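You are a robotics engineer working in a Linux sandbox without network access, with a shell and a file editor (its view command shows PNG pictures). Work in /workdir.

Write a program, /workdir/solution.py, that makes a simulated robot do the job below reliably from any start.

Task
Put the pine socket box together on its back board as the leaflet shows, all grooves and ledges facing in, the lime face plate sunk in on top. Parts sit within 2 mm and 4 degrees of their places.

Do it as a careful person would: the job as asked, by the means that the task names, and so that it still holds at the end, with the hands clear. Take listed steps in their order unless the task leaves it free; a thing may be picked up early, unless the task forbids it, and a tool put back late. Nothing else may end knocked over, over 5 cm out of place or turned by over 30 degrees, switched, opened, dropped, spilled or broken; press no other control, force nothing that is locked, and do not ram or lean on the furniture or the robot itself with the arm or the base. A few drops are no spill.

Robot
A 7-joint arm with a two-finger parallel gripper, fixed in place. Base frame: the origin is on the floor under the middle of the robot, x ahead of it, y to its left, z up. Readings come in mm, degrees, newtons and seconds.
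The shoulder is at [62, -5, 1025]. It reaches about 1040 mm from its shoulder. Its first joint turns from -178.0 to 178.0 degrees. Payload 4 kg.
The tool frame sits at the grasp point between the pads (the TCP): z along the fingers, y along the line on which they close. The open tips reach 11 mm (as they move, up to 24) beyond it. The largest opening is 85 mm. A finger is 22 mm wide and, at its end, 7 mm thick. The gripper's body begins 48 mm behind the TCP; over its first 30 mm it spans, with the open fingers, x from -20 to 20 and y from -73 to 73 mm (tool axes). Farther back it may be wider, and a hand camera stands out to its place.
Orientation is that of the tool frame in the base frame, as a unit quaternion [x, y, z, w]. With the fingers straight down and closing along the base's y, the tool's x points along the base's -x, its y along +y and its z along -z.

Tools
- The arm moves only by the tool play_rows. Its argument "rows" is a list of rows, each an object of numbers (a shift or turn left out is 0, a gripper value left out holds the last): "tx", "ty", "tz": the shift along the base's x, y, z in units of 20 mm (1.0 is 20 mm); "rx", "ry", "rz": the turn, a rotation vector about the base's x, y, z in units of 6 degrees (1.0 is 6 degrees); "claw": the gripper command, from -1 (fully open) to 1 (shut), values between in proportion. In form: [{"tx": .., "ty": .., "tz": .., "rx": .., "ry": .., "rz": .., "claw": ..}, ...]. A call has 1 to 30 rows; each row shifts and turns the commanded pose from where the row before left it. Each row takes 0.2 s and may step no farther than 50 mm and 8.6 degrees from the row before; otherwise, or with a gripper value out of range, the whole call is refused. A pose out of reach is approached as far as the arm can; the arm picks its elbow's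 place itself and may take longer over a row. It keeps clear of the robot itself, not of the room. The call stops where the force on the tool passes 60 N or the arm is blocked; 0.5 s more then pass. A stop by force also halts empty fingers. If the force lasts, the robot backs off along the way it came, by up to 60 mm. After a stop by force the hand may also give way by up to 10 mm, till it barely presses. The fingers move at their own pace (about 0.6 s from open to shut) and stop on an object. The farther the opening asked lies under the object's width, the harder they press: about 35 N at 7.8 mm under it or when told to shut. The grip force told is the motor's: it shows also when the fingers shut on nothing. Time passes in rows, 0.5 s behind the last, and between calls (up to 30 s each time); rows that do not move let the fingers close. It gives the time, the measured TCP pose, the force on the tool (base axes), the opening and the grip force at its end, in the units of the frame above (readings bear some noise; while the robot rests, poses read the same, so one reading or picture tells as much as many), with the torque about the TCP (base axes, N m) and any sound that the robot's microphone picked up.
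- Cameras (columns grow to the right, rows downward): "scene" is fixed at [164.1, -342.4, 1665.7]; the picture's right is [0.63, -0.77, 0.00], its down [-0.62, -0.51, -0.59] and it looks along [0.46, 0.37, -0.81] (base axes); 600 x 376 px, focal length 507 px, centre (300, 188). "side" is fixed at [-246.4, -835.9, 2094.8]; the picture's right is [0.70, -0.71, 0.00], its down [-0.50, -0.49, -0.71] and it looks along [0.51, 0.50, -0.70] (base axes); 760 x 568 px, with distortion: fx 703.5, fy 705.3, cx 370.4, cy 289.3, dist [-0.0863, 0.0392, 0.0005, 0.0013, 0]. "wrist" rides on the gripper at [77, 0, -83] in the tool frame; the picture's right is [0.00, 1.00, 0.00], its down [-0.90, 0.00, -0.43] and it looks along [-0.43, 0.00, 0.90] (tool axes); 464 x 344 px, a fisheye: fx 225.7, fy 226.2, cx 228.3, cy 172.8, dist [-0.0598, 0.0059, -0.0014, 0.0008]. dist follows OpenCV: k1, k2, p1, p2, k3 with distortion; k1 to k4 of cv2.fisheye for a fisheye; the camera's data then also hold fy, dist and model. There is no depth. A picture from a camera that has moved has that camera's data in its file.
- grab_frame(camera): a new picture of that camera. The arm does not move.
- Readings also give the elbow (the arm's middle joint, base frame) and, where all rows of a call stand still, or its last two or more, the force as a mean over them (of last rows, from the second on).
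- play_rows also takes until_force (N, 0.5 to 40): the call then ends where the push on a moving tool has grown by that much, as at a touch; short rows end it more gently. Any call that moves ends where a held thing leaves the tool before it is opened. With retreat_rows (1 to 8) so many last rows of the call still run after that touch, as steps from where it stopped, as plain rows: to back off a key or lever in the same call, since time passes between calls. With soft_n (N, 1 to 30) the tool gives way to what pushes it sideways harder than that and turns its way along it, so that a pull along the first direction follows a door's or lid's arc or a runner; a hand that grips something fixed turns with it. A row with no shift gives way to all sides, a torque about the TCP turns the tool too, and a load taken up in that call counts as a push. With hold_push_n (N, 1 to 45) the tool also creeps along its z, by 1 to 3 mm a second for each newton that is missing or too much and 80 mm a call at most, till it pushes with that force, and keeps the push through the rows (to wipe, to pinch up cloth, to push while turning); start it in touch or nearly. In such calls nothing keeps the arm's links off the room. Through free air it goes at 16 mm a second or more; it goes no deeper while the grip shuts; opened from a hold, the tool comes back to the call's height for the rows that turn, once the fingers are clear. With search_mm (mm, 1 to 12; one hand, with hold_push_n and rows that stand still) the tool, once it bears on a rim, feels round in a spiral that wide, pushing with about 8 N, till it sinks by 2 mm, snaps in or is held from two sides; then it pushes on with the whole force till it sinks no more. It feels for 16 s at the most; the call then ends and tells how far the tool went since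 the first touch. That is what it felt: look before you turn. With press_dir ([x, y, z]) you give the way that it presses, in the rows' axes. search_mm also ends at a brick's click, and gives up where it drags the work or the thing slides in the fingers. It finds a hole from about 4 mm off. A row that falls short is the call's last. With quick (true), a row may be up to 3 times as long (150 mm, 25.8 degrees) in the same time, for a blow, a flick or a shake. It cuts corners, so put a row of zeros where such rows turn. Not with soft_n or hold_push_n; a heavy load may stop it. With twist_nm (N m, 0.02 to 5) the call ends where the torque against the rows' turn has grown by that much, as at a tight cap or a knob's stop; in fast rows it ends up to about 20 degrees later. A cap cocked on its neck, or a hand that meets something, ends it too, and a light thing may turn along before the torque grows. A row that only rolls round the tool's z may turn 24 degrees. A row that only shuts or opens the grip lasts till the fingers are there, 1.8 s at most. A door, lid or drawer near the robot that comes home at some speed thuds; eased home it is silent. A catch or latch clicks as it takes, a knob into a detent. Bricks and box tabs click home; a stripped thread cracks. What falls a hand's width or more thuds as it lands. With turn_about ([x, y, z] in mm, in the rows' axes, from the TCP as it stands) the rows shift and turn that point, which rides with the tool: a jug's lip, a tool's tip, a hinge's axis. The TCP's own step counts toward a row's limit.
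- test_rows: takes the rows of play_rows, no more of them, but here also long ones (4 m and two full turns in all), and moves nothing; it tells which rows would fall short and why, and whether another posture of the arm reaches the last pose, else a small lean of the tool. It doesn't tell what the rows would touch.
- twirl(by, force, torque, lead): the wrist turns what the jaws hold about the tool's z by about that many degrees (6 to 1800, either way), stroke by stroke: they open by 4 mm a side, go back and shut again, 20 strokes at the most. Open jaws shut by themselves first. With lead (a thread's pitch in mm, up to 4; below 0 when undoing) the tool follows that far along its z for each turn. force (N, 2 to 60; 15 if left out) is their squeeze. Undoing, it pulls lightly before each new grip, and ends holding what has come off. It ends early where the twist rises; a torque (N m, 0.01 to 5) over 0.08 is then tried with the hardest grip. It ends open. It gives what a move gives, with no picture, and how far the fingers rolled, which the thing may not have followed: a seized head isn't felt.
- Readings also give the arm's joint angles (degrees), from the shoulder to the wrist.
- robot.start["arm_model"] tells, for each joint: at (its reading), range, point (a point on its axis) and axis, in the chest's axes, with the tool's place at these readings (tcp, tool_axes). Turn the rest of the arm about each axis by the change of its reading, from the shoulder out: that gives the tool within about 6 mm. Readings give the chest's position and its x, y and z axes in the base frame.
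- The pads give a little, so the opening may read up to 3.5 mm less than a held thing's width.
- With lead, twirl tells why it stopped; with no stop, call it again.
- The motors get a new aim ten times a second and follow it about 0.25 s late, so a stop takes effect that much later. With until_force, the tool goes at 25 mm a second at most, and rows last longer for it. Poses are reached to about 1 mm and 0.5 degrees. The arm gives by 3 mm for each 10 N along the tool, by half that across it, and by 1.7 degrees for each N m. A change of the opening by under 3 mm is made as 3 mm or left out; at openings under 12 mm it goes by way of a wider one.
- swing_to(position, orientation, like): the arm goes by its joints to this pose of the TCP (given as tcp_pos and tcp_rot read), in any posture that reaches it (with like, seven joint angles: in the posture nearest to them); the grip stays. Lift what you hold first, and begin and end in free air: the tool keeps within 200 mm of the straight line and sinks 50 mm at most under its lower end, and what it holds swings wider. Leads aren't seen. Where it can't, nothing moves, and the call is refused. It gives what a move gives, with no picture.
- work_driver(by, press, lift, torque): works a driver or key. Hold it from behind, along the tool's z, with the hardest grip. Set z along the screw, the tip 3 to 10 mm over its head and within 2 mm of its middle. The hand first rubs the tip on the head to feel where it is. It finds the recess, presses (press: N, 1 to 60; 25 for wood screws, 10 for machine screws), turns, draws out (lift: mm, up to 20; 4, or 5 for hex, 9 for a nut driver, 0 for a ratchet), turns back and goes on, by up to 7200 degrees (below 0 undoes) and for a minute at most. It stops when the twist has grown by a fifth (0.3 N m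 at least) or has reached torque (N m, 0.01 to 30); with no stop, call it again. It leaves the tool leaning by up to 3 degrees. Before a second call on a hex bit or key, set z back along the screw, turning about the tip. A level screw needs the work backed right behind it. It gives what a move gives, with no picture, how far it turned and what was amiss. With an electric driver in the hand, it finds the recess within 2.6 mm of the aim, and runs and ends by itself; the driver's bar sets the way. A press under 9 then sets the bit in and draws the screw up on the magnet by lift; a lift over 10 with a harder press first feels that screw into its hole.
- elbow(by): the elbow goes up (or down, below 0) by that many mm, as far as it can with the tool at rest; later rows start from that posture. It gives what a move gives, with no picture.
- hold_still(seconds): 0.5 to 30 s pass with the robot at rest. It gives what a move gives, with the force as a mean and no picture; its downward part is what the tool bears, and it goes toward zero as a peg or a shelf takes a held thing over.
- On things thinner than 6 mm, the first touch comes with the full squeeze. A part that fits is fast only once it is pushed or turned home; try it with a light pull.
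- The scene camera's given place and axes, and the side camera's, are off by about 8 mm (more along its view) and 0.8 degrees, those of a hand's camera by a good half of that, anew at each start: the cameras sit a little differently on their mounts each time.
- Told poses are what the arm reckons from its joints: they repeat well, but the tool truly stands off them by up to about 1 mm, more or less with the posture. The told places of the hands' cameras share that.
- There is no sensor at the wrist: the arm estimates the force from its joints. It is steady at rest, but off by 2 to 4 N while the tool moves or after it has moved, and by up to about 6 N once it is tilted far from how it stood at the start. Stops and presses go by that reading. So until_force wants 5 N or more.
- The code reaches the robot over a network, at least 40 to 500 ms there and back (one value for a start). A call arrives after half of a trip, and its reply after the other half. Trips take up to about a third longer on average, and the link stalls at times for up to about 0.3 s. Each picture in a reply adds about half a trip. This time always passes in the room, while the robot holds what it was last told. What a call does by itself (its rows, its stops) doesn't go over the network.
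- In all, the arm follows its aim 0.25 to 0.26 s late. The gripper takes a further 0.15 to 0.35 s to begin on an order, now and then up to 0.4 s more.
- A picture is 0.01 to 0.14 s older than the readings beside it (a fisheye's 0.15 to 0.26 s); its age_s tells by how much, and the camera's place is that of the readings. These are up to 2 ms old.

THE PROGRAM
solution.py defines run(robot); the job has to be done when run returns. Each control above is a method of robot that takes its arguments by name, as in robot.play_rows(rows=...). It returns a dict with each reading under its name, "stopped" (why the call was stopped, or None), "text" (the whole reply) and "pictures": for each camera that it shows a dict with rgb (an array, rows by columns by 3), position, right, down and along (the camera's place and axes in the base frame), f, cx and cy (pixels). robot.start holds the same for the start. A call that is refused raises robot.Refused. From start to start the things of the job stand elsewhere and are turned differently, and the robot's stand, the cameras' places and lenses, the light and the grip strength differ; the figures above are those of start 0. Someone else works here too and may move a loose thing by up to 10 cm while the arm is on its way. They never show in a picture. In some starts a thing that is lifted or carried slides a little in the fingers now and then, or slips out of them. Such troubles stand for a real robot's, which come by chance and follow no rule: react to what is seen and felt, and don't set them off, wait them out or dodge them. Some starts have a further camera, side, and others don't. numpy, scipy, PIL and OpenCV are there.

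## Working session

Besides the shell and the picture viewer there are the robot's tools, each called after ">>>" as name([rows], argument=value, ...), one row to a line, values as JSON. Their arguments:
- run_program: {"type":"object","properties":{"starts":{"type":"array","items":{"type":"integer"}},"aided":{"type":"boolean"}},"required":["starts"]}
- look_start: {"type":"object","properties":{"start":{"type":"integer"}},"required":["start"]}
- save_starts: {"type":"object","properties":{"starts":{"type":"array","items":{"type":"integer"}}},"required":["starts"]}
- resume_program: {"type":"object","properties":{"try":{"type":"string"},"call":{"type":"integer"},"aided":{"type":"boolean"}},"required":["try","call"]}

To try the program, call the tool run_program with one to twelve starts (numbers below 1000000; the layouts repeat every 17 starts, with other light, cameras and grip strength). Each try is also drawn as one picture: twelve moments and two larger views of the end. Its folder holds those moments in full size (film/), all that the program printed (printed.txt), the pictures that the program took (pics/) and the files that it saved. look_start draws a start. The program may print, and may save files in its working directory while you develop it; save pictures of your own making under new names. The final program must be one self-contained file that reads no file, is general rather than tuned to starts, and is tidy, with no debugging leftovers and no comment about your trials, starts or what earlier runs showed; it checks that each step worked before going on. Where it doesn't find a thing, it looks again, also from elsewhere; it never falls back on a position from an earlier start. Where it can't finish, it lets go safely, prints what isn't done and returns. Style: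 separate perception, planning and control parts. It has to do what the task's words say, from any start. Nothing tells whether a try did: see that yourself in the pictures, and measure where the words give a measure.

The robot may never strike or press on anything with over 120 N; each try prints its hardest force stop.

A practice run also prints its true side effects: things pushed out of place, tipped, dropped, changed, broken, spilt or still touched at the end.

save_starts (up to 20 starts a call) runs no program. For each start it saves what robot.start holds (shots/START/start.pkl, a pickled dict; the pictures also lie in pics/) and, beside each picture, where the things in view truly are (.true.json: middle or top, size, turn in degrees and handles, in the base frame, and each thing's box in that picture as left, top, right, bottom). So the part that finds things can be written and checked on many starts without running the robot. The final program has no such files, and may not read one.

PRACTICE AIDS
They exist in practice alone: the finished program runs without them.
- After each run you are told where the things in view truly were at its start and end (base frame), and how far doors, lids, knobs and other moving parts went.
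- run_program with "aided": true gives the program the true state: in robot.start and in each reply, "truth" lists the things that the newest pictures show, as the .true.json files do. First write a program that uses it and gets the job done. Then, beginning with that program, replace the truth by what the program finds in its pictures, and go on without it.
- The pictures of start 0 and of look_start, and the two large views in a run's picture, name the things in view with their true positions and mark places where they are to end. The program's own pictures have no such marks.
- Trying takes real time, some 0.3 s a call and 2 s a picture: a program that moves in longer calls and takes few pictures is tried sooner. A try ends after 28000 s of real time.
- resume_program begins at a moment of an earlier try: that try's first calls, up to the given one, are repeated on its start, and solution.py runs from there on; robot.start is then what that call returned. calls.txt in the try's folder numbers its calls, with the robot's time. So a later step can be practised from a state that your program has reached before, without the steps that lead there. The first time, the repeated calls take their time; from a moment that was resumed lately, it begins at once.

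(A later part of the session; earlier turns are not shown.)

```bash
cd /workdir && ls -la . src dev && cat src/a_geometry.py
```

```text
.:
total 68
drwxr-xr-x  9 agent agent  4096 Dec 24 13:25 .
drwxr-xr-x 22 root  root   4096 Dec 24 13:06 ..
drwxr-xr-x  2 agent agent  4096 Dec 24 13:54 dev
-rw-r--r--  1 agent agent   667 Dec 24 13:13 dump.py
drwxr-xr-x  2 agent agent  4096 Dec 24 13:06 pics
drwxr-xr-x 29 agent agent  4096 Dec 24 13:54 runs
drwxr-xr-x 19 agent agent  4096 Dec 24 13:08 shots
-rw-r--r--  1 agent agent 24957 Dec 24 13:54 solution.py
drwxr-xr-x  2 agent agent  4096 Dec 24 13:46 src
drwxr-xr-x  3 agent agent  4096 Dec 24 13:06 start0
drwxr-xr-x  2 agent agent  4096 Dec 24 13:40 tmp

dev:
total 108
drwxr-xr-x 2 agent agent 4096 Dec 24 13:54 .
drwxr-xr-x 9 agent agent 4096 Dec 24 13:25 ..
-rw-r--r-- 1 agent agent 3613 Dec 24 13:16 base.py
-rw-r--r-- 1 agent agent  587 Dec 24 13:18 crop.py
-rw-r--r-- 1 agent agent 1345 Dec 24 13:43 dbg.py
-rw-r--r-- 1 agent agent 1357 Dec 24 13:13 e1.py
-rw-r--r-- 1 agent agent 1739 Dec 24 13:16 e2.py
-rw-r--r-- 1 agent agent 1598 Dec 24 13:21 e3.py
-rw-r--r-- 1 agent agent 2734 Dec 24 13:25 e4.py
-rw-r--r-- 1 agent agent  666 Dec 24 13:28 e5.py
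-rw-r--r-- 1 agent agent 4794 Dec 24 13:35 e6.py
-rw-r--r-- 1 agent agent 1157 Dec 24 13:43 e7.py
-rw-r--r-- 1 agent agent  754 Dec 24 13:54 e8.py
-rw-r--r-- 1 agent agent 2033 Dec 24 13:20 geo.py
-rw-r--r-- 1 agent agent 1465 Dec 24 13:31 geo2.py
-rw-r--r-- 1 agent agent 1564 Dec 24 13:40 lib.py
-rw-r--r-- 1 agent agent 1080 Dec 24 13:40 m1.py
-rw-r--r-- 1 agent agent  561 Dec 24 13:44 m2.py
-rw-r--r-- 1 agent agent 1736 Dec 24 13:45 m3.py
-rw-r--r-- 1 agent agent  692 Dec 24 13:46 m4.py
-rw-r--r-- 1 agent agent 1476 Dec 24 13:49 m5.py
-rw-r--r-- 1 agent agent  593 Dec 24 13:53 m6.py
-rw-r--r-- 1 agent agent  584 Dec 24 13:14 mont.py
-rw-r--r-- 1 agent agent  278 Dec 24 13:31 mount0.pkl
-rw-r--r-- 1 agent agent 5578 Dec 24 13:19 vis0.py

src:
total 44
drwxr-xr-x 2 agent agent  4096 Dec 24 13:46 .
drwxr-xr-x 9 agent agent  4096 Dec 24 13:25 ..
-rw-r--r-- 1 agent agent  7789 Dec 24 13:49 a_geometry.py
-rw-r--r-- 1 agent agent 10810 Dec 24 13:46 b_fit.py
-rw-r--r-- 1 agent agent  6461 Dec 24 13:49 c_find.py
-rw-r--r-- 1 agent agent  4259 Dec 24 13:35 e_arm.py
"""Put the pine socket box together: dowels, long sides, end pieces, face plate.

Lengths are in mm, angles in degrees, forces in N. Poses are 4 x 4 matrices.
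The file has four parts: geometry, perception, planning and control.
"""
import itertools
from dataclasses import dataclass, field
from functools import cached_property

import cv2
import numpy as np
from numpy.linalg import inv, norm
from scipy import ndimage
from scipy.spatial.transform import Rotation

# ======================================================================
# Geometry: poses, and the shapes of the kit and of the hand
# ======================================================================

UP = np.array([0.0, 0.0, 1.0])


def pose(x=0.0, y=0.0, z=0.0, yaw=0.0, pitch=0.0, roll=0.0):
    T = np.eye(4)
    T[:3, :3] = Rotation.from_euler("ZYX", [yaw, pitch, roll], degrees=True).as_matrix()
    T[:3, 3] = x, y, z
    return T


def twist(v):
    """The pose of a shift v[:3] and a rotation vector v[3:]."""
    T = np.eye(4)
    T[:3, :3] = cv2.Rodrigues(np.radians(np.array(v[3:6], float)))[0]
    T[:3, 3] = v[:3]
    return T


def untwist(T):
    return np.r_[T[:3, 3], Rotation.from_matrix(T[:3, :3]).as_rotvec(degrees=True)]


def apply(T, points):
    return np.asarray(points, float) @ T[:3, :3].T + T[:3, 3]


def shifted(T, x=0.0, y=0.0, z=0.0):
    """T moved along the base axes."""
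    return pose(x, y, z) @ T


def at_height(T, z):
    return shifted(T, z=z - T[2, 3])


def yaw_of(T):
    return np.degrees(np.arctan2(-T[0, 1], T[1, 1]))


def tilt_of(T):
    return np.degrees(np.arccos(np.clip(abs(T[2, 2]), 0, 1)))


def wrap(angle):
    return (angle + 180) % 360 - 180


def unit(v):
    return v / np.maximum(norm(v, axis=-1, keepdims=True), 1e-9)


def tool_down(x, y, z, yaw):
    """Fingers straight down; at yaw 0 the hand camera is on the -x side."""
    return pose(x, y, z, yaw) @ pose(pitch=180)


def hidden_by(boxes, eye, points):
    """Which points a set of boxes (x0, x1, y0, y1, z0, z1) hides from the eye."""
    ray = eye - points
    length = norm(ray, axis=1, keepdims=True)
    ray = np.where(np.abs(ray) < 1e-6, 1e-6, ray) / length
    near = (boxes[None, :, 0::2] - points[:, None]) / ray[:, None]
    far = (boxes[None, :, 1::2] - points[:, None]) / ray[:, None]
    enter = np.maximum(np.minimum(near, far).max(2), 0.3)
    leave = np.minimum(np.maximum(near, far).min(2), length)
    return (leave > enter + 1e-6).any(1)


def along_segments(segments, step):
    """Evenly spread points on segments, with their directions."""
    points, directions = [], []
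    for a, b in segments:
        a, b = np.array(a, float), np.array(b, float)
        length = norm(b - a)
        count = max(1, int((length - 2) / step))
        for t in (np.arange(count) + 0.5) / count:
            points.append(a + unit(b - a) * (1 + t * (length - 2)))
            directions.append(unit(b - a))
    return np.array(points), np.array(directions)


def circle(x, y, z, radius, count):
    angle = np.arange(count) * 2 * np.pi / count
    spokes = np.c_[np.cos(angle), np.sin(angle), np.zeros(count)]
    return np.array([x, y, z]) + radius * spokes, np.cross(UP, spokes)


class Shape:
    """A rigid thing: boxes that fill it, and points along its visible edges."""

    def __init__(self, name, boxes, points, directions):
        self.name = name
        self.boxes = np.array(boxes, float)
        self.points, self.directions = points, directions
        self.low, self.high = self.boxes[:, 0::2].min(0), self.boxes[:, 1::2].max(0)
        self.size = self.high - self.low
        self.middle = (self.low + self.high) / 2
        self.corners = np.array(list(itertools.product(*zip(self.low, self.high))))

    def outline(self, eye):
        seen = ~hidden_by(self.boxes, eye, self.points)
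        return self.points[seen], self.directions[seen]


class Peg(Shape):
    """A round pin with chamfered ends; its outline depends on the viewpoint."""

    def __init__(self, name, radius, length, chamfer):
        inner = 0.8 * radius
        super().__init__(name, [[-inner, inner, -inner, inner, -length / 2, length / 2]], None, None)
        self.radius, self.half, self.chamfer = radius, length / 2, chamfer

    def outline(self, eye):
        toward = unit(eye * [1, 1, 0])
        flank = np.cross(UP, toward) * self.radius
        reach = UP * (self.half - self.chamfer)
        pieces = [along_segments([(s * flank - reach, s * flank + reach) for s in (1, -1)], 1.5)]
        for end in (1, -1):
            points, directions = circle(0, 0, end * (self.half - self.chamfer / 2),
                                        self.radius - self.chamfer / 2, 20)
            keep = (points @ toward > 0) | (end * eye[2] > self.half)
            pieces.append((points[keep], directions[keep]))
        return tuple(np.concatenate(p) for p in zip(*pieces))


def carved(name, size, cuts=(), step=3.0):
    """A block about its middle, less some box-shaped cuts."""
    whole = np.outer(size, [-0.5, 0.5]).ravel()
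    limits = np.array([whole, *cuts], float)
    grid = [np.unique(limits[:, 2 * a:2 * a + 2]) for a in range(3)]
    centres = np.stack(np.meshgrid(*[(g[1:] + g[:-1]) / 2 for g in grid], indexing="ij"), -1)
    solid = np.ones(centres.shape[:3], bool)
    for cut in limits[1:]:
        solid &= ~np.all((centres > cut[0::2]) & (centres < cut[1::2]), -1)
    boxes = [np.concatenate([grid[a][cell[a]:cell[a] + 2] for a in range(3)]) for cell in np.argwhere(solid)]
    segments = []
    for a, b, c in ((0, 1, 2), (1, 0, 2), (2, 0, 1)):
        cells = np.pad(solid, 1).astype(int).transpose(a, b, c)[1:-1]
        around = cells[:, 1:, 1:] + cells[:, :-1, 1:] + cells[:, 1:, :-1] + cells[:, :-1, :-1]
        for i, j, k in np.argwhere(around % 2 == 1):
            segment = np.zeros((2, 3))
            segment[:, a], segment[:, b], segment[:, c] = grid[a][i:i + 2], grid[b][j], grid[c][k]
            segments.append(segment)
    return Shape(name, boxes, *along_segments(segments, step))


HOLES = [(x, y) for y in (33.0, -33.0) for x in (60.0, -60.0)]


def back_board():
    """The board's top face with its four holes; the origin lies in that face."""
    rim = [(110, 40, 0), (-110, 40, 0), (-110, -40, 0), (110, -40, 0)]
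    pieces = [along_segments(zip(rim, rim[1:] + rim[:1]), 3.0)]
    pieces += [circle(x, y, 0, 2.9, 10) for x, y in HOLES]
    return Shape("back board", [[-110, 110, -40, 40, -12, 0]], *(np.concatenate(p) for p in zip(*pieces)))


# Each part is long along its x; grooves and ledges face its -y.
BOARD = back_board()
DOWEL = Peg("dowel", 3.0, 30.0, 0.8)
SIDE = carved("long side", (220, 14, 40), [[85.5, 98.5, -7, -2, -20, 20], [-98.5, -85.5, -7, -2, -20, 20],
                                            [-85.5, 85.5, -7, -3, 17, 20]])
END = carved("end piece", (61, 12, 40), [[-30.5, 30.5, -6, -2, 17, 20]], step=2.0)
PLATE = carved("face plate", (179, 59, 4), [[x - 19, x + 19, -19, 19, -2, 2] for x in (-60, 0, 60)])
BLOCK = carved("dowel block", (160, 36, 12))
JIG = carved("jig", (248, 108, 12))
LEAFLET = carved("leaflet", (420, 2, 282), step=8.0)
BOARD_HEIGHT = 15.0


def tip_reach(gap):
    """How far the fingertips reach beyond the TCP at this opening."""
    return 24.3 - 13.0 * (gap / 85.0) ** 2.6


def finger_shadow(gap):
    """Boxes, in the tool frame, that cover the hand in its camera's picture."""
    half, tip = gap / 2, tip_reach(gap)
    boxes = [[-45, 26, -90, 90, -150, -44]]
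    for width, inner, outer, low in ((12, half - 0.5, half + 9, tip + 1), (16, half + 2, half + 24, tip - 14),
                                     (22, half + 1, half + 60, tip - 40)):
        boxes += [[-width, width, inner, outer, -60, low], [-width, width, -outer, -inner, -60, low]]
    return np.array(boxes, float)
```

```bash
cd /workdir && cat src/b_fit.py
```

```text
# ======================================================================
# Perception: pictures, and fitting shapes to their edges
# ======================================================================

class Picture:
    """One picture with its lens and the camera's told pose."""

    def __init__(self, data):
        self.rgb = np.asarray(data["rgb"])
        self.image = self.rgb.astype(np.float32)
        self.told = np.eye(4)
        axes = np.column_stack([data["right"], data["down"], data["along"]])
        self.told[:3, :3] = Rotation.from_matrix(axes).as_matrix()
        self.told[:3, 3] = data["position"]
        self.focal = np.array([data["f"], data.get("fy", data["f"])])
        self.centre = np.array([data["cx"], data["cy"]])
        self.fisheye = data.get("model") == "fisheye"
        self.dist = np.r_[data.get("dist", ()), np.zeros(5)]

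    @property
    def camera(self):
        return self.told

    def project(self, points):
        """Pixels of points given in the camera's frame."""
        k, xy = self.dist, points[..., :2]
        if self.fisheye:
            radius = norm(xy, axis=-1) + 1e-9
            angle = np.arctan2(radius, points[..., 2])
            a2 = angle * angle
            scale = angle * (1 + a2 * (k[0] + a2 * (k[1] + a2 * (k[2] + a2 * k[3])))) / radius
        else:
            depth = np.maximum(points[..., 2], 1e-3)
            r2 = np.minimum((xy * xy).sum(-1) / depth ** 2, 1.0)
            scale = (1 + r2 * (k[0] + r2 * k[1])) / depth
        return xy * scale[..., None] * self.focal + self.centre

    def pixels(self, points):
        return self.project(apply(inv(self.camera), points))

    def inside(self, pixels, margin=3):
        height, width = self.rgb.shape[:2]
        ok = np.all((pixels > margin) & (pixels < [width - 1 - margin, height - 1 - margin]), -1)
        if self.fisheye:
            ok &= norm(pixels - self.centre, axis=-1) < 0.49 * width - margin
        return ok


class HandEye:
    """Relates the hand camera's told pose to the tool.

    told pose = offset * tool * mount, and true pose = tool * mount * correction.
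    """

    def __init__(self):
        self.pairs = []
        self.offset, self.mount, self.correction = np.eye(4), np.eye(4), np.eye(4)

    def solve(self):
        """Offset and mount from the recorded pairs of tool pose and told camera pose."""
        tools, cameras = (np.array(side) for side in zip(*self.pairs))
        design = np.vstack([np.c_[np.eye(3)[:, :2], T[:3, :3]] for T in tools] + [0.05 * np.eye(5)[:2]])
        values = np.linalg.lstsq(design, np.r_[(cameras - tools)[:, :3, 3].ravel(), 0, 0], rcond=None)[0]
        self.offset, self.mount = pose(*values[:2]), pose(*values[2:])
        self.mount[:3, :3] = Rotation.from_matrix((inv(tools) @ cameras)[:, :3, :3]).mean().as_matrix()


class View(Picture):
    """A picture from the hand camera."""

    def __init__(self, data, hand_eye, gap):
        super().__init__(data)
        self.hand_eye, self.gap = hand_eye, gap

    @cached_property
    def classes(self):
        return colour_classes(self.image)

    @property
    def uncorrected(self):
        return inv(self.hand_eye.offset) @ self.told

    @property
    def camera(self):
        return self.uncorrected @ self.hand_eye.correction

    @property
    def tool(self):
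        return self.uncorrected @ inv(self.hand_eye.mount)

    def unblocked(self, points, others=()):
        """Which points neither the hand nor the other things (shape, pose) hide."""
        eye = self.camera[:3, 3]
        blockers = [(finger_shadow(self.gap), self.tool)]
        blockers += [(shape.boxes + np.tile([-0.2, 0.2], 3), T) for shape, T in others]
        free = np.ones(len(points), bool)
        for boxes, T in blockers:
            free &= ~hidden_by(boxes, apply(inv(T), eye), apply(inv(T), points))
        return free


def sample(image, pixels, interpolation=cv2.INTER_LINEAR):
    pixels = pixels.astype(np.float32)
    return cv2.remap(image, pixels[..., 0], pixels[..., 1], interpolation)


class EdgeProbes:
    """Colour gradients across a shape's edges where one view should show them."""

    STEP = 0.25

    def __init__(self, view, shape, T, others, reach):
        self.view = view
        to_camera = inv(view.camera) @ T
        points, directions = shape.outline(inv(to_camera)[:3, 3])
        pixels = view.project(apply(to_camera, points))
        tangents = view.project(apply(to_camera, points + directions)) - pixels
        keep = view.inside(pixels, 4) & (norm(tangents, axis=1) > 0.15) & view.unblocked(apply(T, points), others)
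        self.points, self.pixels, tangents = points[keep], pixels[keep], unit(tangents[keep])
        self.normals = tangents[:, ::-1] * [1, -1]
        self.offsets = np.arange(-reach - 1, reach + 1.01, self.STEP)
        self.strength = np.zeros((len(self.points), len(self.offsets)))
        if keep.any():
            lines = self.pixels[:, None] + self.offsets[None, :, None] * self.normals[:, None]
            colours = sum(sample(view.image, lines + k * tangents[:, None], cv2.INTER_CUBIC) for k in (-1, 0, 1)) / 3
            slope = ndimage.gaussian_filter1d(colours, 2, axis=1, order=1, mode="nearest") / self.STEP
            self.strength = norm(slope, axis=2) * view.inside(lines, 2)

    def moved(self, to_camera):
        """How far each edge point moves along its normal at another camera-from-part pose."""
        return ((self.view.project(apply(to_camera, self.points)) - self.pixels) * self.normals).sum(1)

    def nearest(self, reach):
        """Offset and strength of the likeliest edge on each probe."""
        g, rows = self.strength, np.arange(len(self.points))
        peak = np.zeros(g.shape, bool)
        peak[:, 3:-3] = (g[:, 3:-3] > g[:, 2:-4]) & (g[:, 3:-3] >= g[:, 4:-2])
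        merit = peak * np.sqrt(g) * np.exp(-0.5 * (self.offsets / (0.8 * reach)) ** 2)
        best = np.clip(merit.argmax(1), 1, len(self.offsets) - 2)
        before, top, after = g[rows, best - 1], g[rows, best], g[rows, best + 1]
        fine = np.clip(0.5 * (before - after) / np.minimum(before - 2 * top + after, -1e-6), -1, 1)
        return self.offsets[best] + self.STEP * fine, top * (merit[rows, best] > 0)


@dataclass
class Fit:
    pose: np.ndarray
    support: float      # share of the expected edge points that the pictures show
    count: int          # number of expected edge points
    spread: np.ndarray  # standard deviations of the fitted values


EDGE_FLOOR = 4.0


def adjust(probe, to_camera, sigma, reaches):
    """Robust Gauss-Newton on edge distances.

    probe(x, reach) makes the probes at the values x; to_camera(x, view) is the part's pose in that camera.
    sigma is how far each value may be from zero.
    """
    x = np.zeros(len(sigma))
    normal = np.diag(1 / np.square(sigma))
    for reach in reaches:
        rows, misses, strengths = [], [], []
        for probes in probe(x, reach):
            offset, strength = probes.nearest(reach)
            steps = x + 0.01 * np.eye(len(x))
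            rows.append(np.column_stack([probes.moved(to_camera(s, probes.view)) / 0.01 for s in steps]))
            misses.append(offset)
            strengths.append(strength)
        J, miss, strength = np.vstack(rows), np.concatenate(misses), np.concatenate(strengths)
        trust = np.minimum(strength / 20, 1) * (strength > EDGE_FLOOR) / 0.6 ** 2
        step = np.zeros(len(x))
        for _ in range(6):
            weight = trust / (1 + ((miss - J @ step) / max(0.35, reach / 4)) ** 2)
            normal = J.T @ (J * weight[:, None]) + np.diag(1 / np.square(sigma))
            step = np.linalg.solve(normal, J.T @ (weight * miss) - x / np.square(sigma))
        x = x + step
    agree = np.exp(-0.5 * ((miss - J @ step) / 0.7) ** 2) * np.clip(strength / EDGE_FLOOR - 0.5, 0, 1)
    return x, (float(agree.mean()) if len(agree) else 0.0), len(agree), np.sqrt(np.diag(inv(normal)))


def search_pose(shape, T, views, span, others=()):
    """The best match on a grid of poses within +-span (a twist in the part's frame) round T."""
    axes = np.flatnonzero(span)
    for shrink in (1.0, 0.3):
        moves = []
        for view in views:
            probes = EdgeProbes(view, shape, T, others, 0)
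            moves.append(np.column_stack([probes.moved(inv(view.camera) @ T @ twist(0.01 * np.eye(6)[a])) / 0.01
                                          for a in axes]))
        if not sum(map(len, moves)):
            break
        extent = np.percentile(np.abs(np.vstack(moves)), 90, axis=0) * np.array(span)[axes] * shrink
        counts = np.clip(np.ceil(extent / 1.2), 1, 4 if len(axes) > 3 else 9).astype(int)
        grid = np.array(list(itertools.product(*[np.linspace(-1, 1, 2 * n + 1) for n in counts])))
        trials = grid * np.array(span)[axes] * shrink
        score = -0.03 * sum(map(len, moves)) * np.square(grid).mean(1)
        width = 1 + 2 * int(max(extent / counts) / 2 / EdgeProbes.STEP)
        for view, J in zip(views, moves):
            reach = int(min(extent.sum(), 45)) + 2
            probes = EdgeProbes(view, shape, T, others, reach)
            merit = ndimage.maximum_filter1d(probes.strength / (probes.strength + 15), width, axis=1)
            index = np.rint((trials @ J.T - probes.offsets[0]) / EdgeProbes.STEP).astype(int)
            score += merit[np.arange(len(J)), np.clip(index, 0, len(probes.offsets) - 1)].sum(1)
        best = np.zeros(6)
        best[axes] = trials[score.argmax()]
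        T = T @ twist(best)
    return T


def fit_pose(shape, T, views, sigma, others=(), span=None):
    """Fit a shape to the views, starting at T; sigma and span are twists in the part's frame."""
    start = T if span is None else search_pose(shape, T, views, span, others)
    x, support, count, spread = adjust(
        lambda x, reach: [EdgeProbes(v, shape, start @ twist(x), others, reach) for v in views],
        lambda x, view: inv(view.camera) @ start @ twist(x), np.array(sigma, float), (3, 2, 1.5, 1.5))
    return Fit(start @ twist(x), support, count, spread)


def calibrate(hand_eye, board, views, others=()):
    """Refine the hand camera's mount and the board's pose together from views at several turns of the hand."""
    hand_eye.solve()
    before = hand_eye.correction

    def probe(x, reach):
        hand_eye.correction = before @ twist(x[6:])
        return [EdgeProbes(v, BOARD, board @ twist(x[:6]), others, reach) for v in views]

    x, support, count, spread = adjust(
        probe, lambda x, view: inv(view.uncorrected @ before @ twist(x[6:])) @ board @ twist(x[:6]),
        np.array([20, 20, 20, 0.1, 0.1, 5, 5, 5, 3, 0.8, 0.8, 0.8]), (9, 7, 5, 3, 2, 1.5, 1.5))
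    hand_eye.correction = before @ twist(x[6:])
    return Fit(board @ twist(x[:6]), support, count, spread)
```

```bash
cd /workdir && cat src/c_find.py src/e_arm.py
```

```text
# ======================================================================
# Perception: finding things on the table by colour and outline
# ======================================================================

GREEN, TAN, RED, LIME, WHITE, ANY = range(6)


def ramp(value, zero, one):
    return np.clip((value - zero) / (one - zero), 0, 1)


def colour_classes(image):
    """How much each pixel looks like the table, pale wood, red wood, the face plate and paper.

    The table's green serves as the white balance.
    """
    logs = np.log(image + 5)
    red, blue = logs[..., 0] - logs[..., 1], logs[..., 2] - logs[..., 1]
    table = (red < -0.14) & (blue < -0.03) & (blue > -0.42) & (image[..., 1] > 30)
    level = 100.0
    if table.mean() > 0.02:
        red, blue = red - np.median(red[table]) - 0.26, blue - np.median(blue[table]) - 0.14
        level = np.median(image[..., 1][table])
    green = ramp(red, -0.07, -0.15) * ramp(blue, 0.0, -0.05) * ramp(blue, -0.55, -0.4)
    return np.dstack([
        green,
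        ramp(red, -0.02, 0.08) * ramp(red, 0.42, 0.32) * ramp(blue, -0.08, -0.16),
        ramp(red, 0.24, 0.36),
        ramp(blue, -0.4, -0.6) * ramp(red, 0.1, 0.0),
        ramp(abs(red), 0.16, 0.1) * ramp(abs(blue + 0.04), 0.16, 0.1) * ramp(image[..., 1] / level, 1.3, 1.6),
        1 - green,
    ]).astype(np.float32)


class Overview:
    """Bird's-eye maps of the colour classes, averaged over several views."""

    def __init__(self, views, low, high, cell=2.0, others=()):
        self.views, self.cell, self.others = views, cell, others
        self.grid = np.dstack(np.meshgrid(*(np.arange(a, b, cell) for a, b in zip(low, high))))

    def layer(self, z):
        """The classes on a level plane, and how many views show each cell."""
        points = np.dstack([self.grid, np.full(self.grid.shape[:2], z)])
        coarse = points[::3, ::3]
        total, count = 0.0, 0.0
        for view in self.views:
            pixels = view.pixels(points)
            free = view.unblocked(coarse.reshape(-1, 3), self.others).reshape(coarse.shape[:2])
            seen = view.inside(pixels) & free.repeat(3, 0).repeat(3, 1)[:points.shape[0], :points.shape[1]]
            classes = sample(view.classes, pixels)
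            total, count = total + classes * seen[..., None], count + seen
        return total / np.maximum(count, 1)[..., None], count

    def matches(self, z, colour, inside, around, yaws, count):
        """The best (score, pose) where a stencil has the colour inside it and bare table around it.

        inside and around are masks at 1 mm a pixel, about their middle.
        """
        classes, seen = self.layer(z)
        filled = np.where(seen > 0, classes[..., colour] ** 2, 0.4).astype(np.float32)
        bare = np.where(seen > 0, 1 - (1 - classes[..., GREEN]) ** 3, 0.5).astype(np.float32)
        side = 2 * int(norm(inside.shape) / self.cell / 2) + 1
        best, best_yaw = np.zeros(seen.shape), np.zeros(seen.shape)
        for yaw in yaws:
            turn = cv2.getRotationMatrix2D(tuple((np.array(inside.shape[::-1]) - 1) / 2), -yaw, 1 / self.cell)
            turn[:, 2] += (side - np.array(inside.shape[::-1])) / 2
            score = 1.0
            for layer, mask in ((filled, inside), (bare, around)):
                kernel = cv2.warpAffine(cv2.blur(mask.astype(np.float32), (2, 2)), turn, (side, side))
                score = score * cv2.filter2D(layer, -1, kernel / kernel.sum(), borderType=cv2.BORDER_CONSTANT)
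            best_yaw[score > best] = yaw
            best = np.maximum(best, score)
        found = []
        for _ in range(count):
            cell = np.unravel_index(best.argmax(), best.shape)
            found.append((best[cell], pose(*self.grid[cell], z, best_yaw[cell])))
            best[norm(self.grid - self.grid[cell], axis=2) < 12 + max(inside.shape) / 10] = 0
        return found


def stencil(boxes, margin):
    """Masks of the boxes' footprint and of a band that runs round it at the margin."""
    half = np.ceil(np.abs(boxes).max(0)[[1, 3]] + margin + 6)
    x, y = np.meshgrid(*(np.arange(-h, h + 1) for h in half))
    inside = np.any([(x >= b[0]) & (x <= b[1]) & (y >= b[2]) & (y <= b[3]) for b in boxes], 0)
    distance = ndimage.distance_transform_edt(~inside)
    return inside, (distance > margin) & (distance <= margin + 5)


def find_table(views):
    """The green top as (pose of its middle, half sizes); its height is where the views agree best on it."""
    overview = Overview(views, (150, -900), (1150, 900), 6.0)

    def agreement(z):
        classes, seen = overview.layer(z)
        green = classes[..., GREEN] * (seen > 1)
        return np.square(green).sum() / (green.sum() + 1)

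    z = max(np.arange(600.0, 881.0, 20.0), key=agreement)
    z = max(z + np.arange(-15.0, 16.0, 5.0), key=agreement)
    green = ndimage.binary_opening(overview.layer(z)[0][..., GREEN] > 0.3, iterations=2)
    labels, count = ndimage.label(ndimage.binary_dilation(green, iterations=6))
    if not count:
        return None
    cells = overview.grid[green & (labels == 1 + np.bincount(labels.ravel())[1:].argmax())]
    middle, size, yaw = cv2.minAreaRect(cells.astype(np.float32))
    return pose(*middle, z, yaw), np.array(size) / 2


def find_board(overview, z):
    """The board in its jig, on a table of about that height."""
    score, T = overview.matches(z, ANY, *stencil(JIG.boxes, 5), range(0, 180, 2), 1)[0]
    T = search_pose(BOARD, shifted(T, z=5), overview.views, (8, 8, 14, 0, 0, 2))
    fit = fit_pose(BOARD, T, overview.views, (5, 5, 8, 0.05, 0.05, 3))
    return fit, score


def find_leaflet(overview, z):
    """The poses of the leaflet's two boards, from the foot of its white face."""
    x, y = np.meshgrid(np.arange(-230, 231), np.arange(-20, 21))
    paper = (abs(x) < 208) & (y > 2) & (y < 14)
    table = (abs(x) < 225) & (y < -4) & (y > -14) | (abs(x) > 216) & (abs(y) < 10)
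    score, foot = overview.matches(z, WHITE, paper, table, range(0, 360, 2), 1)[0]
    return foot, score


def find_part(overview, shape, colour, z, others, count=4):
    found = []
    step = 2 if shape.size[0] > 100 else 5
    for score, T in overview.matches(z + shape.high[2] - 1, colour, *stencil(shape.boxes, 2.5), range(0, 180, step), count):
        T = at_height(T, z)
        fit = fit_pose(shape, T, overview.views, (5, 5, 0.5, 0.05, 0.05, 5), others, span=(6, 6, 0, 0, 0, step + 1))
        found.append((score, fit))
    return found
# ======================================================================
# Control: the arm
# ======================================================================

class Arm:
    """Moves the tool and keeps track of the pose that it was last told."""

    def __init__(self, robot):
        self.robot = robot
        self.reading = robot.start
        self.aim = self.tool
        self.hand_eye = HandEye()
        self.hand_eye.pairs.append((self.tool, Picture(robot.start["pictures"]["wrist"]).told))
        self.hand_eye.solve()
        self.rests = 1
        self.base = np.array(robot.start["arm_model"]["point"][0][:2])

    @property
    def tool(self):
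        T = pose(*self.reading["tcp_pos"])
        T[:3, :3] = Rotation.from_quat(self.reading["tcp_rot"]).as_matrix()
        return T

    @property
    def gap(self):
        return self.reading["finger_gap"]

    @property
    def force(self):
        return np.array(self.reading["wrist_force"], float)

    def view(self):
        """A picture from the hand camera, taken with the tool at rest in free air."""
        self.wait(0.6)
        self.rests += 1
        self.aim = self.aim @ twist(untwist(inv(self.aim) @ self.tool) / self.rests)
        view = View(self.robot.grab_frame(camera="wrist")["pictures"]["wrist"], self.hand_eye, self.gap)
        self.hand_eye.pairs.append((self.tool, view.told))
        return view

    def bearing(self, T):
        return np.degrees(np.arctan2(*(T[:2, 3] - self.base)[::-1]))

    def path_to(self, goal, step):
        """Poses from the aim to the goal; the hand turns the way that keeps the last joint in its range."""
        start = self.aim
        near = self.reading["joint angles"][6] + 180 + self.bearing(start)
        yaw0 = near + wrap(yaw_of(start) - near)
        yaw1 = self.bearing(goal) + (yaw_of(goal) - self.bearing(goal)) % 360
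        if abs(wrap(yaw1 - yaw0)) < 25 and -15 < yaw0 + wrap(yaw1 - yaw0) - self.bearing(goal) < 375:
            yaw1 = yaw0 + wrap(yaw1 - yaw0)
        lean0, lean1 = (untwist(pose(yaw=-yaw) @ T @ pose(pitch=180))[3:] for yaw, T in ((yaw0, start), (yaw1, goal)))
        shift = goal[:3, 3] - start[:3, 3]
        count = int(np.ceil(max(norm(shift) / step, (abs(yaw1 - yaw0) + norm(lean1 - lean0)) / 8, 1)))
        return [pose(*(start[:3, 3] + t * shift), yaw0 + t * (yaw1 - yaw0))
                @ twist(np.r_[0, 0, 0, lean0 + t * (lean1 - lean0)]) @ pose(pitch=180)
                for t in np.arange(1, count + 1) / count]

    def play(self, path, gap=None, **options):
        """Run through the poses of a path. Returns why the arm stopped early, or None."""
        for first in range(0, len(path), 30):
            poses = [self.aim] + path[first:first + 30]
            rows = []
            for a, b in zip(poses, poses[1:]):
                values = np.r_[(b - a)[:3, 3] / 20, untwist(b @ inv(a))[3:] / 6]
                rows.append(dict(zip(("tx", "ty", "tz", "rx", "ry", "rz"), map(float, values))))
                if gap is not None:
                    rows[-1]["claw"] = float(np.clip(1 - gap / 42.5, -1, 1))
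            self.reading = self.robot.play_rows(rows=rows, **options)
            self.aim = poses[-1]
            stop = self.reading["stopped"] or ("out of reach" in self.reading["text"] and "out of reach")
            if stop or "hold_push_n" in options:
                self.aim, self.rests = self.nearest_on(poses) if "until_force" in options else self.tool, 0
                return stop or None
        return None

    def nearest_on(self, poses):
        """The pose on a path that the tool is nearest to."""
        here, found = self.tool, []
        for a, b in zip(poses, poses[1:]):
            for t in np.linspace(0, 1, 41):
                T = a @ twist(t * untwist(inv(a) @ b))
                found.append((norm(untwist(inv(T) @ here)), T))
        distance, T = min(found, key=lambda f: f[0])
        return T if distance < 4 else here

    def move(self, goal, step=35.0, rest=0, gap=None, **options):
        return self.play(self.path_to(goal, step) + [goal] * rest, gap, **options)

    def grip(self, gap):
        self.play([self.aim], gap)

    def wait(self, seconds):
        self.reading = self.robot.hold_still(seconds=seconds)
```

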